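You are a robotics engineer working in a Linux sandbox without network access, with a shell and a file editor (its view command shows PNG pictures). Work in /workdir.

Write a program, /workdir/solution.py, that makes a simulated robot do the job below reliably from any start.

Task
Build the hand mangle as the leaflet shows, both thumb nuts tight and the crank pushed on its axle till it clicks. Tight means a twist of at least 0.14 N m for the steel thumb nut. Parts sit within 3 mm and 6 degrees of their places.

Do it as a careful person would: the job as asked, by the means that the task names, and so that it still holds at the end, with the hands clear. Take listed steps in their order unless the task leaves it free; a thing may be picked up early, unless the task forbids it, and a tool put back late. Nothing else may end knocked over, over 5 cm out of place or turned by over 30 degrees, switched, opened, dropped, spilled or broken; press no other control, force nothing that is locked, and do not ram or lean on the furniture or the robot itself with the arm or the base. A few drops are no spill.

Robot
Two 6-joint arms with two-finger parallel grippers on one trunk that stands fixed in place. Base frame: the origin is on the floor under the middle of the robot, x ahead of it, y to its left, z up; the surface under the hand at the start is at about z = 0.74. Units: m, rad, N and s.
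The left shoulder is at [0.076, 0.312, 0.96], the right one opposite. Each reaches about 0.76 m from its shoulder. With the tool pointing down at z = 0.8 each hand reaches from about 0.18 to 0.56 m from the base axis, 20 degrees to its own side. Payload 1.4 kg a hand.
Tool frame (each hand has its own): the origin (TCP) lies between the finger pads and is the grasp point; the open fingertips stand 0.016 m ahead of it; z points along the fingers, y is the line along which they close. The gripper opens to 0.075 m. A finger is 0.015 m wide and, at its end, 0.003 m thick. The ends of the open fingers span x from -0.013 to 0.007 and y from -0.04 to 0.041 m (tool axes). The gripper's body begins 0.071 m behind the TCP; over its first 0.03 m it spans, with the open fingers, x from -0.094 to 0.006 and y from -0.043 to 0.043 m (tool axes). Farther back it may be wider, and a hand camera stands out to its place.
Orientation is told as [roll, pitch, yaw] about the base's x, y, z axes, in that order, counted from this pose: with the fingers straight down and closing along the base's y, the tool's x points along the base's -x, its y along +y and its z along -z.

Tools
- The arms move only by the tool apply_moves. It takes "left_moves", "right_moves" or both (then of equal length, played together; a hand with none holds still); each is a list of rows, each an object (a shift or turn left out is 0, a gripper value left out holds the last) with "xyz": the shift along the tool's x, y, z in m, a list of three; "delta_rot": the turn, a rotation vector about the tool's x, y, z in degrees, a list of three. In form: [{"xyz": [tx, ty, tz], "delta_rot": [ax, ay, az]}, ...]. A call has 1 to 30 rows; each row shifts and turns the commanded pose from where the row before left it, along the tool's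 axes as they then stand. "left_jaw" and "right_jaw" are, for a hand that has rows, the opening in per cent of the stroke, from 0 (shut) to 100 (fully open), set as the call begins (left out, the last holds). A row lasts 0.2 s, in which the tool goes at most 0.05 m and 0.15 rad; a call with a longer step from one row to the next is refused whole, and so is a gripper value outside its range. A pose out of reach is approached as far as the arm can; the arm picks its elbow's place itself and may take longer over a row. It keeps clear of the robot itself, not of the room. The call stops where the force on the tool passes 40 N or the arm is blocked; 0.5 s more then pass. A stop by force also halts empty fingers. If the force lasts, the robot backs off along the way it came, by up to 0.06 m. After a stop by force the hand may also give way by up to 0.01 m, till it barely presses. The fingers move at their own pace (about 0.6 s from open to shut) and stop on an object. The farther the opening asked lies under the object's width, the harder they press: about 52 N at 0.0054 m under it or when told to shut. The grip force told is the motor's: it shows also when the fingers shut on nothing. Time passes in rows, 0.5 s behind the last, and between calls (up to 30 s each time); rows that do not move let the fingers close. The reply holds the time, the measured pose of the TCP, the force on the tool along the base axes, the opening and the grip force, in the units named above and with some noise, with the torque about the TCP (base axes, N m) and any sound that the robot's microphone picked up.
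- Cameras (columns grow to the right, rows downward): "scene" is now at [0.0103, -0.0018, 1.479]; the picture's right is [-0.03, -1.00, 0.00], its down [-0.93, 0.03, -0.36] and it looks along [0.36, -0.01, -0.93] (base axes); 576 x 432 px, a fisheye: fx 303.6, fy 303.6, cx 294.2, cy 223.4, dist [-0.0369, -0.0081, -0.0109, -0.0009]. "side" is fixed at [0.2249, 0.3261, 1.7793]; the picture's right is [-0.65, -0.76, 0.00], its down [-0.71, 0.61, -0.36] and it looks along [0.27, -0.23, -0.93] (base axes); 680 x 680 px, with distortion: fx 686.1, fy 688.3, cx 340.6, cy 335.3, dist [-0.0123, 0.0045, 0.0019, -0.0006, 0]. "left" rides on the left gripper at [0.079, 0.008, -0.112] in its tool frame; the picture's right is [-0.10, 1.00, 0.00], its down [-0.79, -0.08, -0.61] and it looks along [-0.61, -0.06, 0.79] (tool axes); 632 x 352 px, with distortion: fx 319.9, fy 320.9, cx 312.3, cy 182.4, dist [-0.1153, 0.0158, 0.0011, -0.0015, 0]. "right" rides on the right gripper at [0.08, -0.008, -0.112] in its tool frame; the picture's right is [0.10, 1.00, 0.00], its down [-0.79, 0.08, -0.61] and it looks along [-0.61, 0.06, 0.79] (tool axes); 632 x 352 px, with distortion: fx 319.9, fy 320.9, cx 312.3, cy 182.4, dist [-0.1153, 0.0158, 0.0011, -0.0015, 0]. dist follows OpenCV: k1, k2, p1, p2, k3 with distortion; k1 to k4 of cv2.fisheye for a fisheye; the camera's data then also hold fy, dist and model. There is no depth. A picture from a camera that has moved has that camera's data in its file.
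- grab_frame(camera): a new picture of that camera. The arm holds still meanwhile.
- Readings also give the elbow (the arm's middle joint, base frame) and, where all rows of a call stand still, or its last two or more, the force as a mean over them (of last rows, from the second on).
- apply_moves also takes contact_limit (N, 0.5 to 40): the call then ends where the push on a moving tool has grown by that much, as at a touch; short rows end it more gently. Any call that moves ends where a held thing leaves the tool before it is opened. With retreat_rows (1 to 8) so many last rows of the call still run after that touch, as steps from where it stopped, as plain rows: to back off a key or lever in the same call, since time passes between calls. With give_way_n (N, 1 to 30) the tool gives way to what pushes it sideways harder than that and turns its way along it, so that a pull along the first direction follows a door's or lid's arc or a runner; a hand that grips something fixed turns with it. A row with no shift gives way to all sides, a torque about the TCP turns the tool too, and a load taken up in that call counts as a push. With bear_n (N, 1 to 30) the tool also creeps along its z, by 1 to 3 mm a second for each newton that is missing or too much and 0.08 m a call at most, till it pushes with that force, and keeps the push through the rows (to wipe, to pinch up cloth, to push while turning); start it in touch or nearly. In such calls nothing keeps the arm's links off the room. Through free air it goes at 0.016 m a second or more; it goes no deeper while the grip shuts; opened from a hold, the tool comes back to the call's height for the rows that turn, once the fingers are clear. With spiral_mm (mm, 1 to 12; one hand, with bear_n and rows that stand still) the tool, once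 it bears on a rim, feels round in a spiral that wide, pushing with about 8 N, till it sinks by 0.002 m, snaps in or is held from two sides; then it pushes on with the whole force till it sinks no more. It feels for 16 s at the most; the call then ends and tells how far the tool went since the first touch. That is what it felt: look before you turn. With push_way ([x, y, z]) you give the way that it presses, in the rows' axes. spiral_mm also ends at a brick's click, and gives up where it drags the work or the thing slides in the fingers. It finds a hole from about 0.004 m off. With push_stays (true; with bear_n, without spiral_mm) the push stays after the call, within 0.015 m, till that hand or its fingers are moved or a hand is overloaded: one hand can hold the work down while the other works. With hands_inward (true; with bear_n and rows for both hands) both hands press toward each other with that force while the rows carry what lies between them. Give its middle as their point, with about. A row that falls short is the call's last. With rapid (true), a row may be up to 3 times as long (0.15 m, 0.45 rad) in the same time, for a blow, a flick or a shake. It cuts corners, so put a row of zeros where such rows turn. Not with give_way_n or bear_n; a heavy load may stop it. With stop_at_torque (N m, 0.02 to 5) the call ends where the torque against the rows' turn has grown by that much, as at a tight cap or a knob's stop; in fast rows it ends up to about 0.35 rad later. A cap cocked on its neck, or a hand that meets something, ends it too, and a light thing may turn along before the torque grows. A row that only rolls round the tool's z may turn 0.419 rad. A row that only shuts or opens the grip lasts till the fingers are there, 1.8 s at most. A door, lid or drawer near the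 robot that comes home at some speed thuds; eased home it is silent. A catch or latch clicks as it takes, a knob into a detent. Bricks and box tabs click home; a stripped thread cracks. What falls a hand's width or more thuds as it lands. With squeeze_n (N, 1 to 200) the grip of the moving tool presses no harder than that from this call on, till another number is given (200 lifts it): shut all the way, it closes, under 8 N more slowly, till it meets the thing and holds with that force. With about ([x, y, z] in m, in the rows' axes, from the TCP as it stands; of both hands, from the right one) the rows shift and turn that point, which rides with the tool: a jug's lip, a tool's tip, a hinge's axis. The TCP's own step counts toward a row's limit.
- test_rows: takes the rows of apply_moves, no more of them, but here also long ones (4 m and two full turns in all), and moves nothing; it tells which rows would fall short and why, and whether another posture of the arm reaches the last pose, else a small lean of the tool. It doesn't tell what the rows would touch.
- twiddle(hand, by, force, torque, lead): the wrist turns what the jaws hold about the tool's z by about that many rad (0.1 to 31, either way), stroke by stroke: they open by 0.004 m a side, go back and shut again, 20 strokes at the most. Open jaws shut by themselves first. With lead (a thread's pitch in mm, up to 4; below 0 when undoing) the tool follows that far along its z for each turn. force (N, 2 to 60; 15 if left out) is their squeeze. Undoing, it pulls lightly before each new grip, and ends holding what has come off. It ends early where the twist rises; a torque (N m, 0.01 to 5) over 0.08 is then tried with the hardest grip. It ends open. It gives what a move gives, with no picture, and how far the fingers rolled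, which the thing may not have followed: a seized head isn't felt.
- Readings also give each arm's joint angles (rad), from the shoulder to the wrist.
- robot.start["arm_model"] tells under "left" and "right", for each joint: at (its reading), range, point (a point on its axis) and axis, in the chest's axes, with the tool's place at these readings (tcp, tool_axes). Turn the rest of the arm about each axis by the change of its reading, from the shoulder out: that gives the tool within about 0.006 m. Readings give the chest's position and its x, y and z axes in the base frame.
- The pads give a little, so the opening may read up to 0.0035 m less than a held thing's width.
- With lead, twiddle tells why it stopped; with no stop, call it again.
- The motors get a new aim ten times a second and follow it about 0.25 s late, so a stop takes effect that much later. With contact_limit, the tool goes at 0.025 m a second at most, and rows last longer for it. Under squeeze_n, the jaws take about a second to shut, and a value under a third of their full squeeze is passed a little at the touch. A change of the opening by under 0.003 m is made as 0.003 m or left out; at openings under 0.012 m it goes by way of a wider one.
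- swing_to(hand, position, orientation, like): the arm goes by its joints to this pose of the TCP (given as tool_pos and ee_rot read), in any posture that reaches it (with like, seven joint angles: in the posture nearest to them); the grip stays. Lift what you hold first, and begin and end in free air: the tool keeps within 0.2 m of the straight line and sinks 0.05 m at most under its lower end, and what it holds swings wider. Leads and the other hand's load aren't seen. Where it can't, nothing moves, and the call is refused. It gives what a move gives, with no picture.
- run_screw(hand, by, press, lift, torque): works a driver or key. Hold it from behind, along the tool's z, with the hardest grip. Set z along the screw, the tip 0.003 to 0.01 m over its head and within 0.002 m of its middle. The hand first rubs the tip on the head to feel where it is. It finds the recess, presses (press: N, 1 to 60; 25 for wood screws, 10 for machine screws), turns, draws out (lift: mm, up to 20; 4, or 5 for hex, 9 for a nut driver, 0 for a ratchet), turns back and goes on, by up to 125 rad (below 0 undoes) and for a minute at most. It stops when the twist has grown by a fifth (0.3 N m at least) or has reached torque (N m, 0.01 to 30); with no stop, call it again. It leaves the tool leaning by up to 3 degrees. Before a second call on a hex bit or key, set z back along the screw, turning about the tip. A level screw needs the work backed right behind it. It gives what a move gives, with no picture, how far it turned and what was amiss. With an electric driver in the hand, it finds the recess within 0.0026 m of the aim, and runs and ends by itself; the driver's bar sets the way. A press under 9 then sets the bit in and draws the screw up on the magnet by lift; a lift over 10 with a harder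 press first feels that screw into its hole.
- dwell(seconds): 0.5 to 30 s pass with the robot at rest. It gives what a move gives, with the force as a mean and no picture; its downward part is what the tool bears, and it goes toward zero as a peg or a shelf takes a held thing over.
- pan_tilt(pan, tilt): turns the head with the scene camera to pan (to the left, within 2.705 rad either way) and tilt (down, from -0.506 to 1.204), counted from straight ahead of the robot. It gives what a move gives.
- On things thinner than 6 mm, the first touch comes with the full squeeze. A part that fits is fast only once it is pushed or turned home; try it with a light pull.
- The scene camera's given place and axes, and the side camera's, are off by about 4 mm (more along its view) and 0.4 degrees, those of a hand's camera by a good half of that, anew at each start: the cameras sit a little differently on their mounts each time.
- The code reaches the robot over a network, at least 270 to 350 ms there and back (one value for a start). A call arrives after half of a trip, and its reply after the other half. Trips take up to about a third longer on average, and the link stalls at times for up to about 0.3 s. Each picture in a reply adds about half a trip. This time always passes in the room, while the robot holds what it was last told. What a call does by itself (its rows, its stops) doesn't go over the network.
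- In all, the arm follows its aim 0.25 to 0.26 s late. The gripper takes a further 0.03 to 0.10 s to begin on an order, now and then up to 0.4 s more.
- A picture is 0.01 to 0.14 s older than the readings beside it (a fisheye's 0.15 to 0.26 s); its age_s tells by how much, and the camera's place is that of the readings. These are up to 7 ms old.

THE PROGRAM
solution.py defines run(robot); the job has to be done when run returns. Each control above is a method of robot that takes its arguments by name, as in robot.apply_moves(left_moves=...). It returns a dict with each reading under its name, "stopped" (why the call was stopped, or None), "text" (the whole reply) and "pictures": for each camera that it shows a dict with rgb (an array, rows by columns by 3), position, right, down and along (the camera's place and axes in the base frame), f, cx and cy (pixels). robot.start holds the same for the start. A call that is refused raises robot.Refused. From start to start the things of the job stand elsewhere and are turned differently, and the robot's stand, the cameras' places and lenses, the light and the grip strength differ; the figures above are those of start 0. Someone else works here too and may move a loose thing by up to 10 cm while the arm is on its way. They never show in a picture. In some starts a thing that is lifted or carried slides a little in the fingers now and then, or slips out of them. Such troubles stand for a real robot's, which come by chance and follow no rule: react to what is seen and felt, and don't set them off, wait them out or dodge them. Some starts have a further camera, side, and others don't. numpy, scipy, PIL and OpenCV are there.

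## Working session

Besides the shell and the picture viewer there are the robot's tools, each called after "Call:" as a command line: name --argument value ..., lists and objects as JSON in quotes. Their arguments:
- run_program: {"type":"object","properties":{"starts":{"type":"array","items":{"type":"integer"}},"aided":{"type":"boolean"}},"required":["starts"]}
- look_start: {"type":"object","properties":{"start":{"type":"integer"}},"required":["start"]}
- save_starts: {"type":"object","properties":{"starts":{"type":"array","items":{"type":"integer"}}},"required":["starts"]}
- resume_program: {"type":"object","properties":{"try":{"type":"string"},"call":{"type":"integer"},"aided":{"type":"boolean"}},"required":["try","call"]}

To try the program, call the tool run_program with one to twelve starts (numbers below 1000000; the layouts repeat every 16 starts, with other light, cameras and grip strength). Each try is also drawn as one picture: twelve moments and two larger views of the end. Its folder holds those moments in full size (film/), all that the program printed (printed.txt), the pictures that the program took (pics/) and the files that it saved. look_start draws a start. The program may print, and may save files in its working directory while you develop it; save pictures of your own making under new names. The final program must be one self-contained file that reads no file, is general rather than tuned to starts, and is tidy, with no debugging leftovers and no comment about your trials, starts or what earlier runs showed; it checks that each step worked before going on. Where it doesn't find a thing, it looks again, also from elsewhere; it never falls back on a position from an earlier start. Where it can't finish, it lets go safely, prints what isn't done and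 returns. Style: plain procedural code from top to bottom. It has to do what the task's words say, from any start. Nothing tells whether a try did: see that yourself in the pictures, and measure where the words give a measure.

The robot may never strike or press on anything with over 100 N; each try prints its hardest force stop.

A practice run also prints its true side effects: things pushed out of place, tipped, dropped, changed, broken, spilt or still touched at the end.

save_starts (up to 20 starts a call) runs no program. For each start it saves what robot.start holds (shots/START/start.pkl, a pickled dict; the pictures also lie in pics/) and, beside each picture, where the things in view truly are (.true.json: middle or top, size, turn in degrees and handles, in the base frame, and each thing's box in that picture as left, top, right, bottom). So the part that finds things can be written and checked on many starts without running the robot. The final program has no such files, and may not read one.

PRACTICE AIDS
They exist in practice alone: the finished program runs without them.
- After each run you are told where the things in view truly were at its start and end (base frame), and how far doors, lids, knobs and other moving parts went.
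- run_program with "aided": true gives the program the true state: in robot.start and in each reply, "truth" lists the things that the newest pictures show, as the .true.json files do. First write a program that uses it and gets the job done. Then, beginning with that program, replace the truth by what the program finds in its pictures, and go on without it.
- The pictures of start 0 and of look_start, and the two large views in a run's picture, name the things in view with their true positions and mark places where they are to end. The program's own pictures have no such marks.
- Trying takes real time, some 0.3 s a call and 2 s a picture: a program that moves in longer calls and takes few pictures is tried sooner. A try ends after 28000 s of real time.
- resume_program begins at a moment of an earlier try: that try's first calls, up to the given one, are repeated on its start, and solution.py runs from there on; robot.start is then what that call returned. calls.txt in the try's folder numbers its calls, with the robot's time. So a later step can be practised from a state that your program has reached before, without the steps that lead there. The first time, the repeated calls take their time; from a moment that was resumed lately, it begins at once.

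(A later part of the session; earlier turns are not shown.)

```bash
cd /workdir; cat src/f_planning.py
```

```text
# ---------------------------------------------------------------- where the parts go, and how to hold them

def pair(kind, z, x=0, flip=0):
    return [(kind, at(x, STUD_Y, z)), (kind, at(-x, -STUD_Y, z) @ turn(EZ, flip))]


# The leaflet's steps, in their order.
SEATS = [('pan', at(z=BASE_TOP)), *pair('frame', BASE_TOP, flip=np.pi), *pair('lower_bearing', 44),
         ('lower_roller', at(z=64.5)), ('upper_roller', at(z=98.5)), *pair('upper_bearing', 100.4), *pair('buffer', 119),
         ('bar', at(z=135)), *pair('nut', 149, STUD_X), ('apron', at(SOCKET_X, 0, BASE_TOP)), ('crank', at(0, -117, 98.5))]
# How far before its seat a part first meets its guides, and how far before it the fingers may let go (mm).
ENTRY = dict(pan=5.5, frame=138, lower_bearing=72, lower_roller=57.5, upper_roller=23.5, upper_bearing=15.6, buffer=9,
             bar=25, nut=11, apron=14, crank=21)
LET_GO = dict(lower_bearing=(0, 10, 22, 36), upper_bearing=(0, 4, 7), nut=(6.5,), crank=(5,))
SYMMETRY = dict(dict.fromkeys(('pan', 'lower_bearing', 'upper_bearing', 'bar', 'apron'), turns(EZ, 2)),
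                frame=turns(EZ, 1), crank=turns(EZ, 1), nut=turns(EZ, 24), upper_roller=turns(EY, 36),
                lower_roller=products(turns(EZ, 2), turns(EY, 36)),
                buffer=products(turns(EZ, 24), about(8 * MM * EZ, turns(EX, 2))))
# A pinch: its point, the line that the fingers close along, the width there, and how much less it is liked.
BEARING_PINCHES = ([((x, 0, z), EY, 26, (z - 9) / 30 + abs(x) / 40) for x in (-5, 0, 5) for z in (9, 12, 15, 18)] +
                   [((0, y, z), EX, 26, .2 + (z - 9) / 30) for y in (-10, 10) for z in (9, 12, 15)])
ROLLER_PINCHES = [((0, y, 0), EX, 34, abs(y) / 120) for y in range(-60, 61, 20)]
PINCHES = dict(
    pan=[((0, y, z), EX, 55.6, abs(y) / 70 + z / 100) for y in range(-60, 61, 20) for z in (12, 16)],
    frame=[((0, 0, z), EX, 56, .1) for z in (60, 80)] + [((x, 0, z), EY, 15.6, 0) for x in (-18, 18) for z in (55, 70, 82)],
    lower_bearing=BEARING_PINCHES, upper_bearing=BEARING_PINCHES, lower_roller=ROLLER_PINCHES, upper_roller=ROLLER_PINCHES,
    buffer=[((0, 0, z), EY, 20.2, (z - 8) / 20) for z in (8, 10, 12)] + [((0, 0, 8), EZ, 16, .2)],
    bar=[((0, y, z), EX, 54, abs(y) / 150) for y in range(-60, 61, 20) for z in (7, 10)],
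    nut=[((0, 0, z), EY, 24, abs(z - 11) / 20) for z in (8, 11, 13)] + [((0, 0, 8.5), EZ, 17, .3)],
    apron=[((0, y, 51.6), turn(EY, a * DEG)[:3, 0], 39.6, abs(y) / 200 + abs(a) / 100)
           for y in range(-60, 61, 20) for a in (-28, -20, -12, 0, 12, 20, 28)] + [((0, y, 25), EX, 12, .3) for y in (-42, 42)] +
          [((x, y, 51.6), EZ, 8.2, .6) for x in (-15, 15) for y in range(-66, 67, 33)],
    crank=[((0, -15, z), EY, 6.7, .5) for z in (-25, -35)] + [((0, -10.5, 0), EY, 21, .5)] +
          [((0, y, -60), EZ, 24, .1) for y in (-32, -45)] + [((0, -10, 0), EX, 24, 0), ((0, -15, -35), EX, 23.2, 0)],
    board=[((-125, y, z), EY, 42.6, z / 20) for y in ROLLER_JIGS for z in (8.5, 9.5, 10.5, 11.5)] +
          [((x, APRON_JIG, z), EY, 26.8, z / 20) for x in (-27, -15) for z in (8.5, 10, 11.5)])
PINCH_AT, OPEN_WIDER, RELEASE_WIDER = 10 * MM, 14 * MM, 7 * MM
STUD_BALLS = np.vstack([balls(grid([STUD_X * s], [STUD_Y * s], np.arange(STUD_TOP - 2, 60, -5)) * MM, 4) for s in BOTH])
HANDLE_ROOM = box((-95, 30), (APRON_JIG - 32, APRON_JIG + 32), (0, 60), 'brown')
grasp_lists = {}


def grasps(kind):
    """The tool poses in a shape's frame at which the fingers fit round it, with widths and dislikes."""
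    if kind not in grasp_lists:
        rows = []
        for point, axis, width, dislike in PINCHES[kind]:
            ways = products(bend(EY, axis), turns(EY, 36), turns(EZ, 2))
            G = at(*point) @ ways @ shift(-PINCH_AT * EZ)
            fits = np.min([clearance(G @ shift(-back * EZ), hand_balls(min(width * MM + OPEN_WIDER, .075)),
                                     [(SHAPES[kind], at())], .005) for back in (0, .015)], axis=0) > .002
            fits &= clearance(G, finger_balls(width * MM + .002), [(SHAPES[kind], at())], .005) > -.0005
            rows += [(g, width * MM, dislike) for g in G[fits]]
        grasp_lists[kind] = [np.array(column) for column in zip(*rows)]
    return grasp_lists[kind]


def way_in(kind):
    return EY if kind == 'crank' else -EZ


def seat_poses(kind, seat):
    """The like poses of a part in its seat. The crank is put on hanging down, so that it does not swing."""
    return seat @ (turn(EY, np.arange(-30, 31, 10) * DEG) if kind == 'crank' else SYMMETRY[kind])


def filling(step):
    """The part that is in a step's seat, if any."""
    kind, seat = SEATS[step]
    return next((name for name in built_in() if KINDS[name] == kind and things[name]['seat'][1, 3] * seat[1, 3] > -.002), None)


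def ease(hand, T, openings, posed, later=None):
    """Rates runs of tool poses T[run, step]: 1 for ample reach and room, below 0 where it can't be done.
    With later, the board is thought of as moved by that pose."""
    room = joints(hand, T if later is None else later @ T, False)[1].min(1)
    score = np.minimum(room - .03, 0) - 1
    for step in range(T.shape[1]):
        live = (room > .03) & (score > 0 if step else True)
        for opening in np.unique(openings[live, step]):
            i = np.flatnonzero(live & (openings[:, step] == opening))
            gap = clearance(T[i, step], BODY_BALLS, posed, .01) / .01
            clear = T[i[gap > 0], step]
            fingers = np.minimum(clearance(clear, finger_balls(opening), posed, .004),
                                 clearance(inv(clear) @ own_pose('base'), STUD_BALLS, finger_bodies(opening), .004))
            gap[gap > 0] = np.minimum(gap[gap > 0], fingers / .004)
            score[i] = np.minimum(score[i], gap) if step else np.minimum(gap, (room[i] - .03) / .12)
    return np.where(score > 0, score * luck(hand, T[:, 0]), score)


def pick_ease(hand, T, width, posed, later=None):
    """Rates taking hold at the tool poses T: coming in along the fingers, and lifting."""
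    runs = np.stack([T, T @ at(z=-25), at(z=18) @ T, at(z=38) @ T], 1)
    return ease(hand, runs, np.minimum(width[:, None] + [OPEN_WIDER, OPEN_WIDER, 0, 0], .075), posed, later)


def seat_ease(hand, kind, T, width, posed, later=None):
    """Rates the tool poses T at a part's seat, and tells how far before the seat to let go."""
    scores, drops, way = [], np.array(LET_GO.get(kind, [0])) * MM, way_in(kind)
    for drop in drops:
        end, entry = shift(-way * drop) @ T, shift(-way * (ENTRY[kind] + 14) * MM) @ T
        runs = np.stack([end, end @ at(z=-25), shift(-way * (ENTRY[kind] * MM + drop) / 2) @ T, entry], 1)
        score = ease(hand, runs, width[:, None] + [RELEASE_WIDER, RELEASE_WIDER, 0, 0], posed, later)
        scores.append(np.where(score > 0, score * (1 - drop / .05), score))
    return np.max(scores, axis=0), drops[np.argmax(scores, axis=0)]


def surroundings(but, later=None, built=0):
    """The obstacles but some; with built, as they will be when so many steps are done."""
    back = at() if later is None else inv(later)
    posed = [(ROOM, back @ table()), (TRUNK, back @ stand())] + [(SHAPES['board'], at())] * ('board' not in but)
    done = [kind for kind, seat in SEATS[:built]]
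    posed += [(bulk_of(name), own_pose(name)) for name, thing in things.items() if name not in but and not thing['hand']
              and (thing['seat'] is not None or KINDS[name] not in done or KINDS[name] == KINDS[but[0]])]
    return posed + [(SHAPES[kind], own_pose('base') @ seat) for step, (kind, seat) in enumerate(SEATS[:built]) if not filling(step)]


def pick_table(hand, name, later=None):
    """For each grasp: its rating where the thing lies now, and the best of its like tool poses."""
    G, width, dislike = grasps(KINDS[name])
    T = (own_pose(name) @ SYMMETRY[KINDS[name]])[None] @ G[:, None]
    score = np.full(T.shape[:2], -1.)
    down = T[..., 2, 2] < -.2
    score[down] = pick_ease(hand, T[down], np.broadcast_to(width[:, None], down.shape)[down], surroundings([name], later), later)
    best = (score - .2 * strain(hand, T, later)).argmax(1)
    return score[np.arange(len(G)), best], T[np.arange(len(G)), best]


def strain(hand, T, later=None):
    """How far the wrist is from its middle, and the tool from pointing down."""
    q = joints(hand, T if later is None else later @ T, False)[0]
    return .15 * q[..., 5] ** 2 + .3 * (q[..., 4] - np.pi / 2) ** 2 + 1 + T[..., 2, 2]


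def seat_table(hand, name, step, later=None):
    """For each grasp: its rating at the step's seat, the best of its like tool poses, and the gap to let go at."""
    kind, seat = SEATS[step]
    G, width, dislike = grasps(kind)
    T = seat_poses(kind, own_pose('base') @ seat)[None] @ G[:, None]
    score, drop = np.full(T.shape[:2], -1.), np.zeros(T.shape[:2])
    down = T[..., 2, 2] < dict(nut=-.93, apron=.1).get(kind, -.2)
    if kind == 'nut':  # with the wrist over the stud, the nut can be turned without the arm swinging round it
        down &= T[..., 2, 0] < -.1
    score[down], drop[down] = seat_ease(hand, kind, T[down], np.broadcast_to(width[:, None], down.shape)[down],
                                        surroundings([name], later, step), later)
    best = np.arange(len(G)), (score - .2 * strain(hand, T, later)).argmax(1)
    return score[best], T[best], drop[best]


def together(*scores):
    low = np.min(scores, axis=0)
    return np.where(low > 0, np.sqrt(np.abs(low)) + .3 * np.mean(scores, axis=0), low - 5)


def direct_plan(name, step, later=None):
    """The best way to take a thing from where it lies straight to the step's seat; also the score if it lay ideally."""
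    G, width, dislike = grasps(KINDS[name])
    plans, ideal = [], -9
    for hand in SIDE:
        taking, take = pick_table(hand, name, later)
        setting, goal, drop = seat_table(hand, name, step, later)
        cost = .5 * dislike + .1 * strain(hand, goal, later)
        score = together(taking, setting) - cost - .05 * strain(hand, take, later)
        j, ideal = score.argmax(), max(ideal, (together(np.ones(len(G)), setting) - cost).max())
        plans.append(dict(score=score[j], hand=hand, take=inv(own_pose(name)) @ take[j], width=width[j],
                          goal=goal[j], grasp=G[j], drop=drop[j], lean=0))
    return dict(max(plans, key=lambda plan: plan['score']), ideal=ideal)


def grounded(kind, T):
    return shift(-((T[..., 2, :3] @ SHAPES[kind]['V'].T).min(-1) + T[..., 2, 3])[..., None] * EZ) @ T


def rests(kind):
    """The poses in which a shape stands firmly on a flat top, the usual one first."""
    tipped = dict(crank=[90], apron=[0, 73.9, -73.9], nut=[0, 45]).get(kind, [0])
    T = turn(EY, np.array(tipped + [angle for angle in (0, 90, 180, 270) if angle not in tipped]) * DEG)
    T = grounded(kind, T[:-1] if kind in ('nut', 'buffer') else np.array([*T, *turn(EX, [np.pi / 2, -np.pi / 2])]))
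    P = move(T, SKIN[kind])
    aside = np.where(P[..., 2:] < .0016, (P - P.mean(1, keepdims=True)) @ turns(EZ, 12)[:, :3, 0].T, -1).max(1).min(1)
    return T[(aside > .14 * P[..., 2].mean(1)) | (np.arange(len(T)) == 0)]


def flat_ease(T, width):
    """Rates tool poses by the hand's room over a flat top at height 0."""
    def room(B):
        return (T[..., 2, :3] @ B[:, :3].T + T[..., 2, 3:] - B[:, 3]).min(-1)
    fingers = room(balls([finger['V'] for finger in FINGERS.values()], 0)) - np.abs(T[..., 2, 1]) * (width + OPEN_WIDER) / 2
    return np.minimum(np.minimum(room(BODY_BALLS) / .01, fingers / .004), 1)


def reach_ease(hand, T, later=None):
    room = joints(hand, T if later is None else later @ T, False)[1]
    return np.minimum((room - .06) / .15, 1)


def free_places(name, rest):
    """Poses on the board in which a thing would lie well clear of the others."""
    kind = KINDS[name]
    centred = shift(-move(rest, SHAPES[kind]['mid']) * [1, 1, 0])
    step, count = (32, 12) if SHAPES[kind]['radius'] < .03 else (12, 24)
    T = products(shift(grid(np.arange(-200, 69, step), np.arange(-346, 320, step), [0]) * MM), turns(EZ, count), centred)
    points = move(rest, skin(bulk_of(name)['pieces'], 4)) * [1, 1, 0]
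    points = points[peaks(np.linalg.norm(points - points.mean(0), axis=1), points, .007, 250)] + 6.5 * MM * EZ  # its footprint
    P = move(T, points) / MM
    T = T[((P[..., 0] > BOARD_X[0] + 20) & (P[..., 0] < BOARD_X[1] - 5) & (P[..., 1] > BOARD_Y[0] + 8) & (P[..., 1] < BOARD_Y[1] - 8)).all(1)]
    jigs = dict(SHAPES['board'], pieces=SHAPES['board']['pieces'][1:] + [HANDLE_ROOM])
    gap = np.minimum(clearance(T, balls(points, 0), [(jigs, at())], .02) * 2, clearance(T, balls(points, 0), surroundings([name])[3:], .04))
    some = np.flatnonzero(gap > .009)
    if count > 12 and len(some):
        some = some[peaks(gap[some], np.c_[T[some, :2, 3], T[some, :2, 0] * .04], .015, 400)]
    return T[some], gap[some] / .04


def chosen_ease(name, choices, T, later=None):
    """Rates taking hold of a thing at the tool poses T, each with its choice of hand and grasp."""
    score, width = np.zeros(len(T)), grasps(KINDS[name])[1][choices[:, 1]]
    for h in np.unique(choices[:, 0]):
        own = choices[:, 0] == h
        score[own] = pick_ease(list(SIDE)[h], T[own], width[own], surroundings([name], later), later)
    return score


def staging_plan(name, step, later=None):
    """The best way to lay a thing down anew so that it can go to its seat from there, or be set upright."""
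    kind = KINDS[name]
    G, width, dislike = grasps(kind)
    tilts = np.array([0, -10, 10, -20, 20] if SHAPES[kind]['radius'] < .03 else [0]) * DEG
    R = rests(kind)
    # put_down[rest, tilt, grasp]: the tool's pose as the thing, tilted about the line of the pinch, touches the top
    put_down = grounded(kind, R[:, None, None] @ G @ turn(EY, tilts)[:, None] @ inv(G)) @ G
    putting = np.minimum(flat_ease(put_down, width), np.where(np.abs(put_down[..., 2, 1]) < .6, 1 - np.abs(tilts)[:, None] * 1.8, -1))
    lying = flat_ease(R[:, None] @ G, width)
    taking, take = zip(*(pick_table(hand, name) for hand in SIDE))
    setting = np.array([seat_table(hand, name, step, later)[0] for hand in SIDE])
    # onwards[rest, hand, grasp]: how well it goes on from there, to the seat or else to a further rest
    onwards = together(*np.broadcast_arrays(lying[:, None], setting)) - .7 * (np.arange(len(R)) > 0)[:, None, None]
    links = together(*np.broadcast_arrays(lying[:, None], putting.max(1)))
    for _ in range(2):
        onwards[1:] = np.maximum(onwards, (links + onwards.max((1, 2))[:, None] - 3).max(1)[:, None])[1:]
    hands, plans = list(SIDE), []
    for r, (rest, onward) in enumerate(zip(R, onwards)):
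        now = together(*np.broadcast_arrays(np.array(taking), putting[r].max(0))) - .5 * dislike
        if now.max() < -4 or onward.max() < -4:
            continue
        places, roomy = free_places(name, rest)
        if not len(places):
            continue
        ranked, then = [], None if r else later
        for liking, poses, moved in ((now, put_down[r, putting[r].argmax(0), np.arange(len(G))], None), (onward - .5 * dislike, rest @ G, then)):
            options = [(h, j) for h in range(2) for j in peaks(liking[h], np.c_[G[:, :3, 1:3].reshape(-1, 6), G[:, :3, 3] * 10], .2, 7) if liking[h, j] > -4]
            T = np.array([places @ poses[j] for h, j in options])
            score = np.array([liking[h, j] + 1.5 * reach_ease(hands[h], t, moved) - .1 * strain(hands[h], t, moved) for (h, j), t in zip(options, T)])
            ranked.append((np.array(options)[score.argmax(0)], T[score.argmax(0), np.arange(len(places))], score.max(0)))
        (first, goal, a), (second, again, b) = ranked
        far = np.linalg.norm(places[:, :3, 3] - middle(name), axis=1)
        total = a + .7 * b + (1.5 if kind == 'apron' else .7) * roomy - .6 * far - world['staged'].count((name, r)) * (1.5 if r else .5)
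        some = np.array(peaks(total, places[:, :2, [0, 3]].reshape(-1, 4) * [.025, 1, .025, 1], .02, 250))
        here = chosen_ease(name, first[some], at(z=1) @ goal[some])
        score = total[some] + together(here) + .2 * together(chosen_ease(name, second[some], again[some], then))
        if here.max() > 0:
            i = some[score.argmax()]
            h, j = first[i]
            plans.append(dict(score=score.max(), hand=hands[h], take=inv(own_pose(name)) @ take[h][j], width=width[j],
                              goal=goal[i], grasp=G[j], rest=places[i] @ rest, label=(name, r)))
    return max(plans, key=lambda plan: plan['score'], default=None)


def putting_plan(name):
    """The best place for a held thing as it now lies in the fingers; failing that, where it was taken from."""
    hand, kind = things[name]['hand'], KINDS[name]
    grasp, origin = inv(own_pose(name)), arms[hand]['origin']
    options = []
    if kind in ('lower_roller', 'upper_roller', 'bar'):
        lying = products(JIG_PLACES[name], turns(EZ, 2), SYMMETRY[kind])
        options.append((lying, np.ones(len(lying))))
    for r, rest in enumerate(rests(kind) if 'roller' not in kind else []):
        places, roomy = free_places(name, rest)
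        lying = rest @ SYMMETRY[kind]
        lying = lying[(flat_ease(lying @ grasp, origin['width']) - (lying @ grasp)[:, 2, 2]).argmax()]
        options.append((places @ lying, .7 * roomy + 2 * flat_ease(lying @ grasp, origin['width']) - 2 - (r > 0)))
    lying, liking = (np.concatenate(column) for column in zip(*options))
    T = lying @ grasp
    liking += 1.5 * reach_ease(hand, T) + luck(hand, T) - .3 * strain(hand, T) - np.linalg.norm(T[:, :3, 3] - middle(name), axis=1)
    some = peaks(liking, np.c_[T[:, :3, 3], T[:, :3, 0] * .05], .015, 40)
    score = pick_ease(hand, at(z=1) @ T[some], np.full(len(some), origin['width']), surroundings([name]))
    best = some[(together(score) + liking[some]).argmax()]
    return dict(origin, goal=T[best], grasp=grasp, rest=lying[best]) if score.max() > 0 else origin


def handle_plan(hand, later, but=()):
    """The best hold on a jig for one hand to move the board by later, with some things thought away."""
    G, width, dislike = grasps('board')
    own = np.flatnonzero((G[:, 1, 3] * SIDE[hand] > 0) & (G[:, 2, 2] < -.2))
    G, width = G[own], width[own]
    runs, openings = np.stack([G, G @ at(z=-25), G], 1), width[:, None] + [OPEN_WIDER, OPEN_WIDER, 0]
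    scores = [ease(hand, runs, openings, surroundings([*but, 'board'], moved), moved) for moved in (None, later)]
    # the command has to lead the soft wrist by much, and must still be within the joints' range
    q = joints(hand, np.array([G, later @ G]), False)[0]
    lead = pressing(hand, q, 12 * (unit(move(later, G[0, :3, 3]) - G[0, :3, 3]) + EZ))
    spare = np.minimum(np.minimum(q + lead - Q_LOW, Q_HIGH - q - lead).min((0, 2)), 0)
    j = (together(*scores) - dislike[own] + 3 * spare - np.abs(lead).max((0, 2))).argmax()
    return dict(score=together(*scores)[j], take=G[j], width=width[j])
```

```bash
cd /workdir; cat src/h_handling.py src/i_pressing.py src/i_screwing.py
```

```text
# ---------------------------------------------------------------- taking hold and letting go

SQUEEZE = dict(buffer=5)
SLIDE = np.array([4, .5, 4, 40, 150, 40]) * 1e-3


def hover(robot, hand, T, width):
    """Brings the open fingers just before the tool pose T, and looks."""
    world['intent'] = hand, T
    q, room = joints(hand, T @ shift(np.outer([.05, .043, .036], -EZ)))
    travel(robot, hand, q[np.minimum(room, .03).argmax()])
    glide(robot, hand, run_up(hand, T @ at(z=-28), T[:3, 2], .012), **jaw(hand, width + OPEN_WIDER))
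    look(robot, hand)


def come_to(robot, hand, name, plan):
    """Brings the open fingers round a thing. Tells whether the thing was there as planned."""
    planned, V = own_pose(name), shape_of(name)['V']
    hover(robot, hand, planned @ plan['take'], plan['width'])
    if name not in things or np.linalg.norm(move(own_pose(name), V) - move(planned, V), axis=1).max() > .006:
        return False
    arrive(robot, hand, own_pose(name) @ plan['take'])
    return True


def pick(robot, name, plan):
    """Grips a thing and lifts it. Tells whether it is held."""
    hand, arm = plan['hand'], arms[plan['hand']]
    if not come_to(robot, hand, name, plan):
        return False
    lying = own_pose(name) @ plan['take'] @ inv(plan['grasp'])
    set_jaws(robot, hand, 0, 10 if KINDS[name] in SQUEEZE else 6, strict=False, squeeze_n=SQUEEZE.get(KINDS[name], 200))
    album.clear()
    if not -.003 - .004 * (KINDS[name] in SQUEEZE) < arm['opening'] - plan['width'] < .002:
        if arm['opening'] < .002:
            world['misses'].append((KINDS[name], middle(name)))
        shun()
        let_go(robot, hand, plan['width'] + OPEN_WIDER)
        del things[name]
        return False
    # the pads centre the thing and square it up; along them it stays where it was
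    off = untwist(inv(tool(hand)) @ lying @ plan['grasp']) * [1, 0, 1, 0, 1, 0]
    put(name, twist(off) @ inv(plan['grasp']), np.array([1, .6, 1, 15, 30, 15]) * 1e-3, hand)
    arm.update(grip=arm['opening'], origin=dict(plan, goal=tool(hand), rest=lying))
    withdraw(robot, hand, name, .035)
    return True


def let_go(robot, hand, opening):
    """Opens the fingers without a jerk and draws back along them until they are clear."""
    play(robot, {hand: between([arms[hand]['aim'], relax(hand)], [.5, 1])}, strict=False)
    set_jaws(robot, hand, opening, strict=False)
    name = held(hand)
    if name:
        put(name, where(name), spread(2, 30))
    T = tool(hand) @ shift(np.outer([*np.arange(.035, .1, .01), .028, .02], -EZ))
    room = np.minimum(clearance(T, hand_balls(opening), obstacles(hand), .012), joints(hand, T)[1])
    straight(robot, hand, T[room.argmax()], .007)
    album.clear()


def check_grip(robot, name, eyes):
    """Looks at a held thing, which may have slid in the fingers. Tells whether it looks as it should."""
    arm = arms[things[name]['hand']]
    if arm['opening'] < .6 * arm['grip']:
        raise Stopped('slipped out')
    unsettle(name, np.array([1.2, .1, 1.2, 3, 20, 3]) * 1e-3)
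    match, amount = confirm([look(robot, hand) for hand in eyes], name, SLIDE)
    return match > .25 or amount < 15


def carrying(name, poses, near, axis=None):
    """The tool pose, as like the one given as can be, that brings a held thing to one of the poses.
    The thing may be turned about its axis."""
    options = poses @ inv(own_pose(name))
    best = (options[:, :3, :3] * near[:3, :3]).sum((1, 2)).argmax()
    if axis is None:
        return options[best]
    angle = untwist(near @ inv(options[best]))[3:] @ poses[best, :3, :3] @ axis
    return poses[best] @ turn(axis, angle) @ inv(own_pose(name))


def lay_down(robot, name, plan):
    """Sets a held thing down at its planned place."""
    hand, kind = plan['hand'], KINDS[name]
    poses = plan['goal'] @ inv(plan['grasp']) @ SYMMETRY[kind]
    world['intent'] = hand, plan['goal']
    travel(robot, hand, joints(hand, at(z=35) @ carrying(name, poses, plan['goal'], AXIS.get(kind)))[0])
    check_grip(robot, name, [hand])
    T = carrying(name, poses, plan['goal'], AXIS.get(kind))
    glide(robot, hand, run_up(hand, at(z=9) @ T, -EZ, .012))
    straight(robot, hand, at(z=-1.5) @ T, .003)
    if miss(hand, T, PINCH_AT * EZ)[2] > .004 + shape_of(name)['radius'] / 10:
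        raise Stopped('does not come down')
    off = untwist(where(name) @ inv(T @ own_pose(name)))[5] * EZ
    there = about(middle(name), spin(off)) @ shift((middle(name) - move(T @ own_pose(name), shape_of(name)['mid'])) * [1, 1, 0])
    let_go(robot, hand, plan['width'] + OPEN_WIDER)
    put(name, there @ plan['rest'], spread(2, 2 / shape_of(name)['radius']) * ON_FLAT)
    look(robot, hand)


def restage(robot, name, step, later=None):
    """Lays a thing down anew, better for the step. Tells whether there was a way to."""
    plan = staging_plan(name, step, later)
    if plan and pick(robot, name, plan):
        lay_down(robot, name, plan)
        world['staged'].append(plan['label'])
    return plan is not None


def free_hands(robot, anywhere):
    """After a stop: draws the hands back, and lays down what one still holds, at need anywhere."""
    note(robot.dwell(seconds=.6))
    album.clear()
    for hand in sorted(SIDE, key=lambda hand: bool(held(hand))):
        arm, name = arms[hand], held(hand)
        if name and arm['opening'] < .6 * arm['grip']:
            world['last'][name] = grounded(KINDS[name], where(name))
            del things[name]
        elif name and anywhere:
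            T = shift(np.outer(np.arange(0, .4, .003), -EZ)) @ tool(hand)
            straight(robot, hand, T[np.argmax(clearance(T, laden_balls(hand), obstacles(hand)) < .003)])
            let_go(robot, hand, arm['opening'] + OPEN_WIDER)
        elif name:
            withdraw(robot, hand, name)
            lay_down(robot, name, putting_plan(name))
        elif arm['adrift'] or arm['busy']:
            let_go(robot, hand, arm['opening'] + RELEASE_WIDER)
        arm['busy'] = False


def withdraw(robot, hand, name, least=.01):
    """Takes a held thing straight out of the guides that it may be in."""
    back = -way_in(KINDS[name]) if middle(name)[2] > .04 else EZ
    lifts = np.arange(least, .17, .01)
    gaps = clearance(shift(np.outer(lifts, back)) @ where(name), balls(SKIN[KINDS[name]], 0), surroundings([name]))
    straight(robot, hand, shift(back * lifts[np.argmax(gaps > .008)]) @ tool(hand), .008)


# ---------------------------------------------------------------- moving the board

def drag_board(robot, goal, tolerance):
    """Moves the board by its jigs until the robot stands at goal on it. Tells whether it got there."""
    for hand, arm in arms.items():
        plan = handle_plan(hand, stand() @ inv(goal))
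        if plan['score'] < 0:
            raise Stopped('no room to take hold of the board')
        hover(robot, hand, plan['take'], plan['width'])
        arrive(robot, hand, at(z=-1.5) @ plan['take'])
        arm['busy'] = True
        set_jaws(robot, hand, 0, 4, squeeze_n=200)
        if abs(arm['opening'] - plan['width']) > .0045:
            raise Stopped('no hold on the board')
    grips, pulls = {hand: tool(hand) for hand in SIDE}, dict.fromkeys(SIDE, 5.)
    for _ in range(30):
        if board_error(goal) < tolerance or any(arm['opening'] < .02 for arm in arms.values()):
            break
        haul(robot, grips, twist(untwist(stand() @ inv(goal)) * min(1, .015 / board_error(goal)) * [1, 1, 0, 0, 0, 1]), pulls)
    play(robot, {hand: between([arms[hand]['aim'], relax(hand)], [.25, .5, .75, 1]) for hand in SIDE}, strict=False)
    follow_board(grips)
    world['failed'].clear()
    for hand, arm in arms.items():
        let_go(robot, hand, arm['opening'] + OPEN_WIDER)
    for hand, arm in arms.items():
        arm['busy'] = False
        look(robot, hand)
    return board_error(goal) < 2 * tolerance


def haul(robot, grips, step, pulls):
    """Moves the gripped board by one step, learning the pull that this takes. Pulling upward too eases the friction."""
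    ways = {hand: unit((step @ T - T)[:3, 3]) for hand, T in grips.items()}
    play_together(robot, {hand: pushing(hand, step @ grips[hand], pulls[hand] * ways[hand] + (pulls[hand] + 2) * EZ, PINCH_AT * EZ, .004)
                          for hand in SIDE})
    for hand in SIDE:
        pulls[hand] = np.clip(pulls[hand] - 80 * miss(hand, step @ grips[hand], PINCH_AT * EZ) @ ways[hand], 0, 13)
    follow_board(grips)


def follow_board(grips):
    """Reckons where the board is from the two hands that hold it."""
    holds, tips = (move(np.array(poses), PINCH_AT * EZ) * [1, 1, 0] for poses in ([*grips.values()], [tool(hand) for hand in SIDE]))
    swing = about(holds.mean(0), bend(unit(holds[1] - holds[0]), unit(tips[1] - tips[0])))
    world['stand'] = inv(shift((tips - holds).mean(0)) @ swing) @ stand()
    world['X'][SLOT['stand']] = 0
    loosen('stand', np.array([1.5, 1.5, 0, 0, 0, 4]) * 1e-3)


def board_error(goal):
    """How far the mangle's base is from where it would be with the robot standing at goal."""
    ends = np.array([[0, .13, 0], [0, -.13, 0]])
    return np.linalg.norm((move(stand() @ inv(goal), ends) - ends)[:, :2], axis=1).max()


# ---------------------------------------------------------------- pressing with the fingertips

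TIP = 16 * MM * EZ


def poke_pose(hand, point, way, force):
    """The best tool pose for the shut fingertips to press on a point."""
    a, b, roll = grid(np.arange(-40, 41, 10), np.arange(-40, 41, 10), np.arange(0, 360, 30)).T * DEG
    T = shift(point) @ bend(EZ, way + 1e-6 * EX) @ spin(np.c_[a, b, 0 * a]) @ turn(EZ, roll) @ shift(-TIP)
    score = ease(hand, np.stack([shift(-way * back) @ T for back in (.008, .04)], 1), np.zeros((len(T), 2)), obstacles(hand))
    q = joints(hand, T, False)[0]
    lead = pressing(hand, q, force * way, TIP)
    score = together(score) - 3 * np.abs(lead).max(1) - .3 * np.hypot(a, b) - .1 * q[:, 5] ** 2 - .3 * (q[:, 4] - np.pi / 2) ** 2
    return T[score.argmax()]


def poke(robot, hand, point, way, force):
    """Brings the shut fingertips just before a point, to press on it. Returns the tool's pose at the touch."""
    T = poke_pose(hand, point, way, force)
    world['intent'] = hand, shift(-way * .008) @ T
    travel(robot, hand, joints(hand, shift(-way * .04) @ T)[0])
    for _ in range(3):
        glide(robot, hand, run_up(hand, shift(-way * .009) @ T, way, .012), **jaw(hand, 0))
        look(robot, hand)
        if np.linalg.norm(np.cross(miss(hand, T, TIP), way)) < .002:
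            break
    arms[hand]['busy'] = True
    return T


def back_off(robot, ways):
    """Eases the hands' push and draws them back against their ways."""
    play(robot, {hand: between([arms[hand]['aim'], relax(hand)], [.2, .4, .6, .8, 1]) for hand in ways}, strict=False)
    for hand, way in ways.items():
        straight(robot, hand, shift(-way * .035) @ tool(hand), .007)
        arms[hand]['busy'] = False


def make_room(robot, side):
    """Pushes the upper roller by its axle away from a side, to leave room there for the flange of a bearing."""
    name, hand, way = 'upper_roller', 'left' if side > 0 else 'right', -side * EY
    end = max(telling_points(name), key=lambda point: point[1] * side)
    point = move(own_pose(name), end)
    wanted = (move(own_pose('base') @ things[name]['seat'], end) - point) @ way + .0025
    T = poke(robot, hand, point, way, 6)
    for force in (0, 2, 4, 6):
        play(robot, {hand: pushing(hand, shift(way * wanted) @ T, force * way, TIP)})
        pushed = miss(hand, T, TIP) @ way
        if pushed > wanted - .001:
            break
    back_off(robot, {hand: way})
    put(name, shift(way * np.clip(pushed, 0, max(wanted - .0025, 0) + .001)) @ own_pose(name), np.array([.5, 2, .5, 5, 5, 5]) * 1e-3, seat=things[name]['seat'])
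    jolt(1)


def press_crank(robot):
    """Presses the crank along its axle while the left hand backs the mangle up. Tells whether it clicked."""
    ways = dict(left=-EY, right=EY)
    points = dict(left=move(own_pose('base'), np.array([-18, STUD_Y + 7.8, 82]) * MM), right=move(own_pose('crank'), -21 * MM * EY))
    limits = dict(left=.009, right=(own_pose('base') @ things['crank']['seat'] - own_pose('crank'))[1, 3] + .011)
    touches = {hand: poke(robot, hand, points[hand], ways[hand], 25) for hand in SIDE}
    for force in (0, *range(2, 36, 3)):
        forces, paths = dict(left=max(force - 10, 0), right=force), {}
        for hand, way in ways.items():
            reached = miss(hand, touches[hand], TIP) @ way
            paths[hand] = pushing(hand, shift(way * max(reached + .002, 0)) @ touches[hand], forces[hand] * way, TIP)
        play_together(robot, paths)
        if world['clicks'] or any(miss(hand, touches[hand], TIP) @ way > limits[hand] for hand, way in ways.items()):
            break
    back_off(robot, ways)
    jolt(1.5)
    unsettle('crank', np.array([1, 4, 1, 20, 100, 20]) * 1e-3)
    if not sits(robot, 'crank', ['right'], np.array([2, 4, 2, 40, 100, 40]) * 1e-3) and not world['clicks']:
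        things['crank']['seat'] = None
    return world['clicks'] > 0


# ---------------------------------------------------------------- the thumb nuts

LEAD = 1 * MM / (2 * np.pi)
TIGHT = .22
NOTCH = 2 * np.pi / 48
NUT_GRIP = at(z=13) @ DOWN @ turn(EY, -14 * DEG) @ shift(-PINCH_AT * EZ)  # the wrist stands over the stud


def wind(robot, hand, centre, sense):
    """Turns a held nut about its stud, clockwise for sense 1, as far as the wrist goes, pressing it down lightly."""
    angles = np.arange(1, 30 if sense > 0 else 16) * NOTCH
    path, room = joints(hand, about(centre, turn(-EZ * sense, angles)) @ tool(hand))
    path = path[np.minimum.accumulate(room + (angles < .2)) > .08]
    play(robot, {hand: ahead_of(hand, path)[0] + pressing(hand, path, -2.5 * EZ)})


def start_thread(robot, step, plan):
    """Turns a nut back to find the thread, and then on."""
    park(robot, OTHER[plan['hand']])
    for sense in (-1, 1):
        wind(robot, plan['hand'], seat_of(step)[:3, 3], sense)
    plan.update(goal=tool(plan['hand']), eyes=[plan['hand']])


def nut_height(name):
    """How far a nut is above its seat."""
    return own_pose(name)[2, 3] - things[name]['seat'][2, 3]


def stroke_poses(hand, name):
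    """The tool poses of the longest clockwise stroke that a hand can make on a nut."""
    centre = (own_pose('base') @ things[name]['seat'])[:3, 3] + max(nut_height(name), 0) * EZ
    T = shift(centre) @ turn(-EZ, np.arange(48) * NOTCH) @ NUT_GRIP
    q, room = joints(hand, T)
    order = np.argsort(-SIDE[hand] * q[:, 5])
    runs = np.split(order, np.flatnonzero(np.diff(room[order] > .08)) + 1)
    return T[max(runs, key=lambda run: len(run) * (room[run[0]] > .08))]


def stroke(robot, hand, name, fine):
    """One stroke on a nut: a long one under a light grip, or a short slow one under a firm grip.
    Tells whether the twist rose to that of a tight nut."""
    arm = arms[hand]
    path = joints(hand, stroke_poses(hand, name))[0]
    now, first = np.abs(path[:, 5] - arm['q'][5]).argmin(), fine * (len(path) // 2)
    glide(robot, hand, between(path, np.linspace(now, first, abs(now - first) + 2)))
    set_jaws(robot, hand, 0, 4, squeeze_n=42 if fine else 16)
    if not .019 < arm['opening'] < .027:
        things[name]['seat'] = None
        raise Stopped('no nut between the fingers')
    path, began = between(path, first + np.linspace(0, 2.6, 29)) if fine else path[1:], arm['q'][5]
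    press = pressing(hand, path, -2 * EZ * (nut_height(name) > .005))
    press[-3:] = 0
    try:
        reply = play(robot, {hand: ahead_of(hand, path)[0] + press}, stop_at_torque=TIGHT)
        resisted = reply[hand + '_torque'][2] > TIGHT + .07
        play(robot, {hand: [relax(hand)]})
    except Stopped as stop:
        if any(word in str(stop) for word in ('held back', 'blocked', 'passed its limit')):
            raise
        resisted = True
    sunk = np.clip(abs(arm['q'][5] - began) * LEAD, 0, max(nut_height(name), 0))
    set_jaws(robot, hand, .024 + OPEN_WIDER)
    regain_aim(robot, hand)
    put(name, shift(-sunk * EZ) @ own_pose(name), np.array([.5, .5, .7, 10, 10, 10]) * 1e-3, seat=things[name]['seat'])
    return resisted


def tighten(robot, name):
    """Runs a nut down and turns it till it is tight. Tells whether it is."""
    hand = 'left' if middle(name)[1] > 0 else 'right'
    T = stroke_poses(hand, name)
    hover(robot, hand, T[len(T) // 2], .024)
    T = stroke_poses(hand, name)
    arms[hand]['busy'] = True
    arrive(robot, hand, T[len(T) // 2])
    fine = nut_height(name) < .0008
    for count in range(30):
        resisted = stroke(robot, hand, name, fine)
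        if fine and resisted:
            break
        fine = resisted or not fine and (nut_height(name) < .0006 or count > 14)
        if count % 3 == 2:
            jolt(.5)
            look(robot, hand)
    let_go(robot, hand, .024 + OPEN_WIDER)
    arms[hand]['busy'] = False
    jolt(.7)
    for other in built_in():
        if KINDS[other] in ('bar', 'buffer', 'nut'):
            unsettle(other, np.array([.3, .3, 1.5, 15, 15, 3]) * 1e-3)
    confirm([look(robot, hand)], name, np.array([1, 1, 4, 20, 20, 20]) * 1e-3)
    if fine and resisted and nut_height(name) < .0035:
        world['tight'].add(name)
    return name in world['tight']
```

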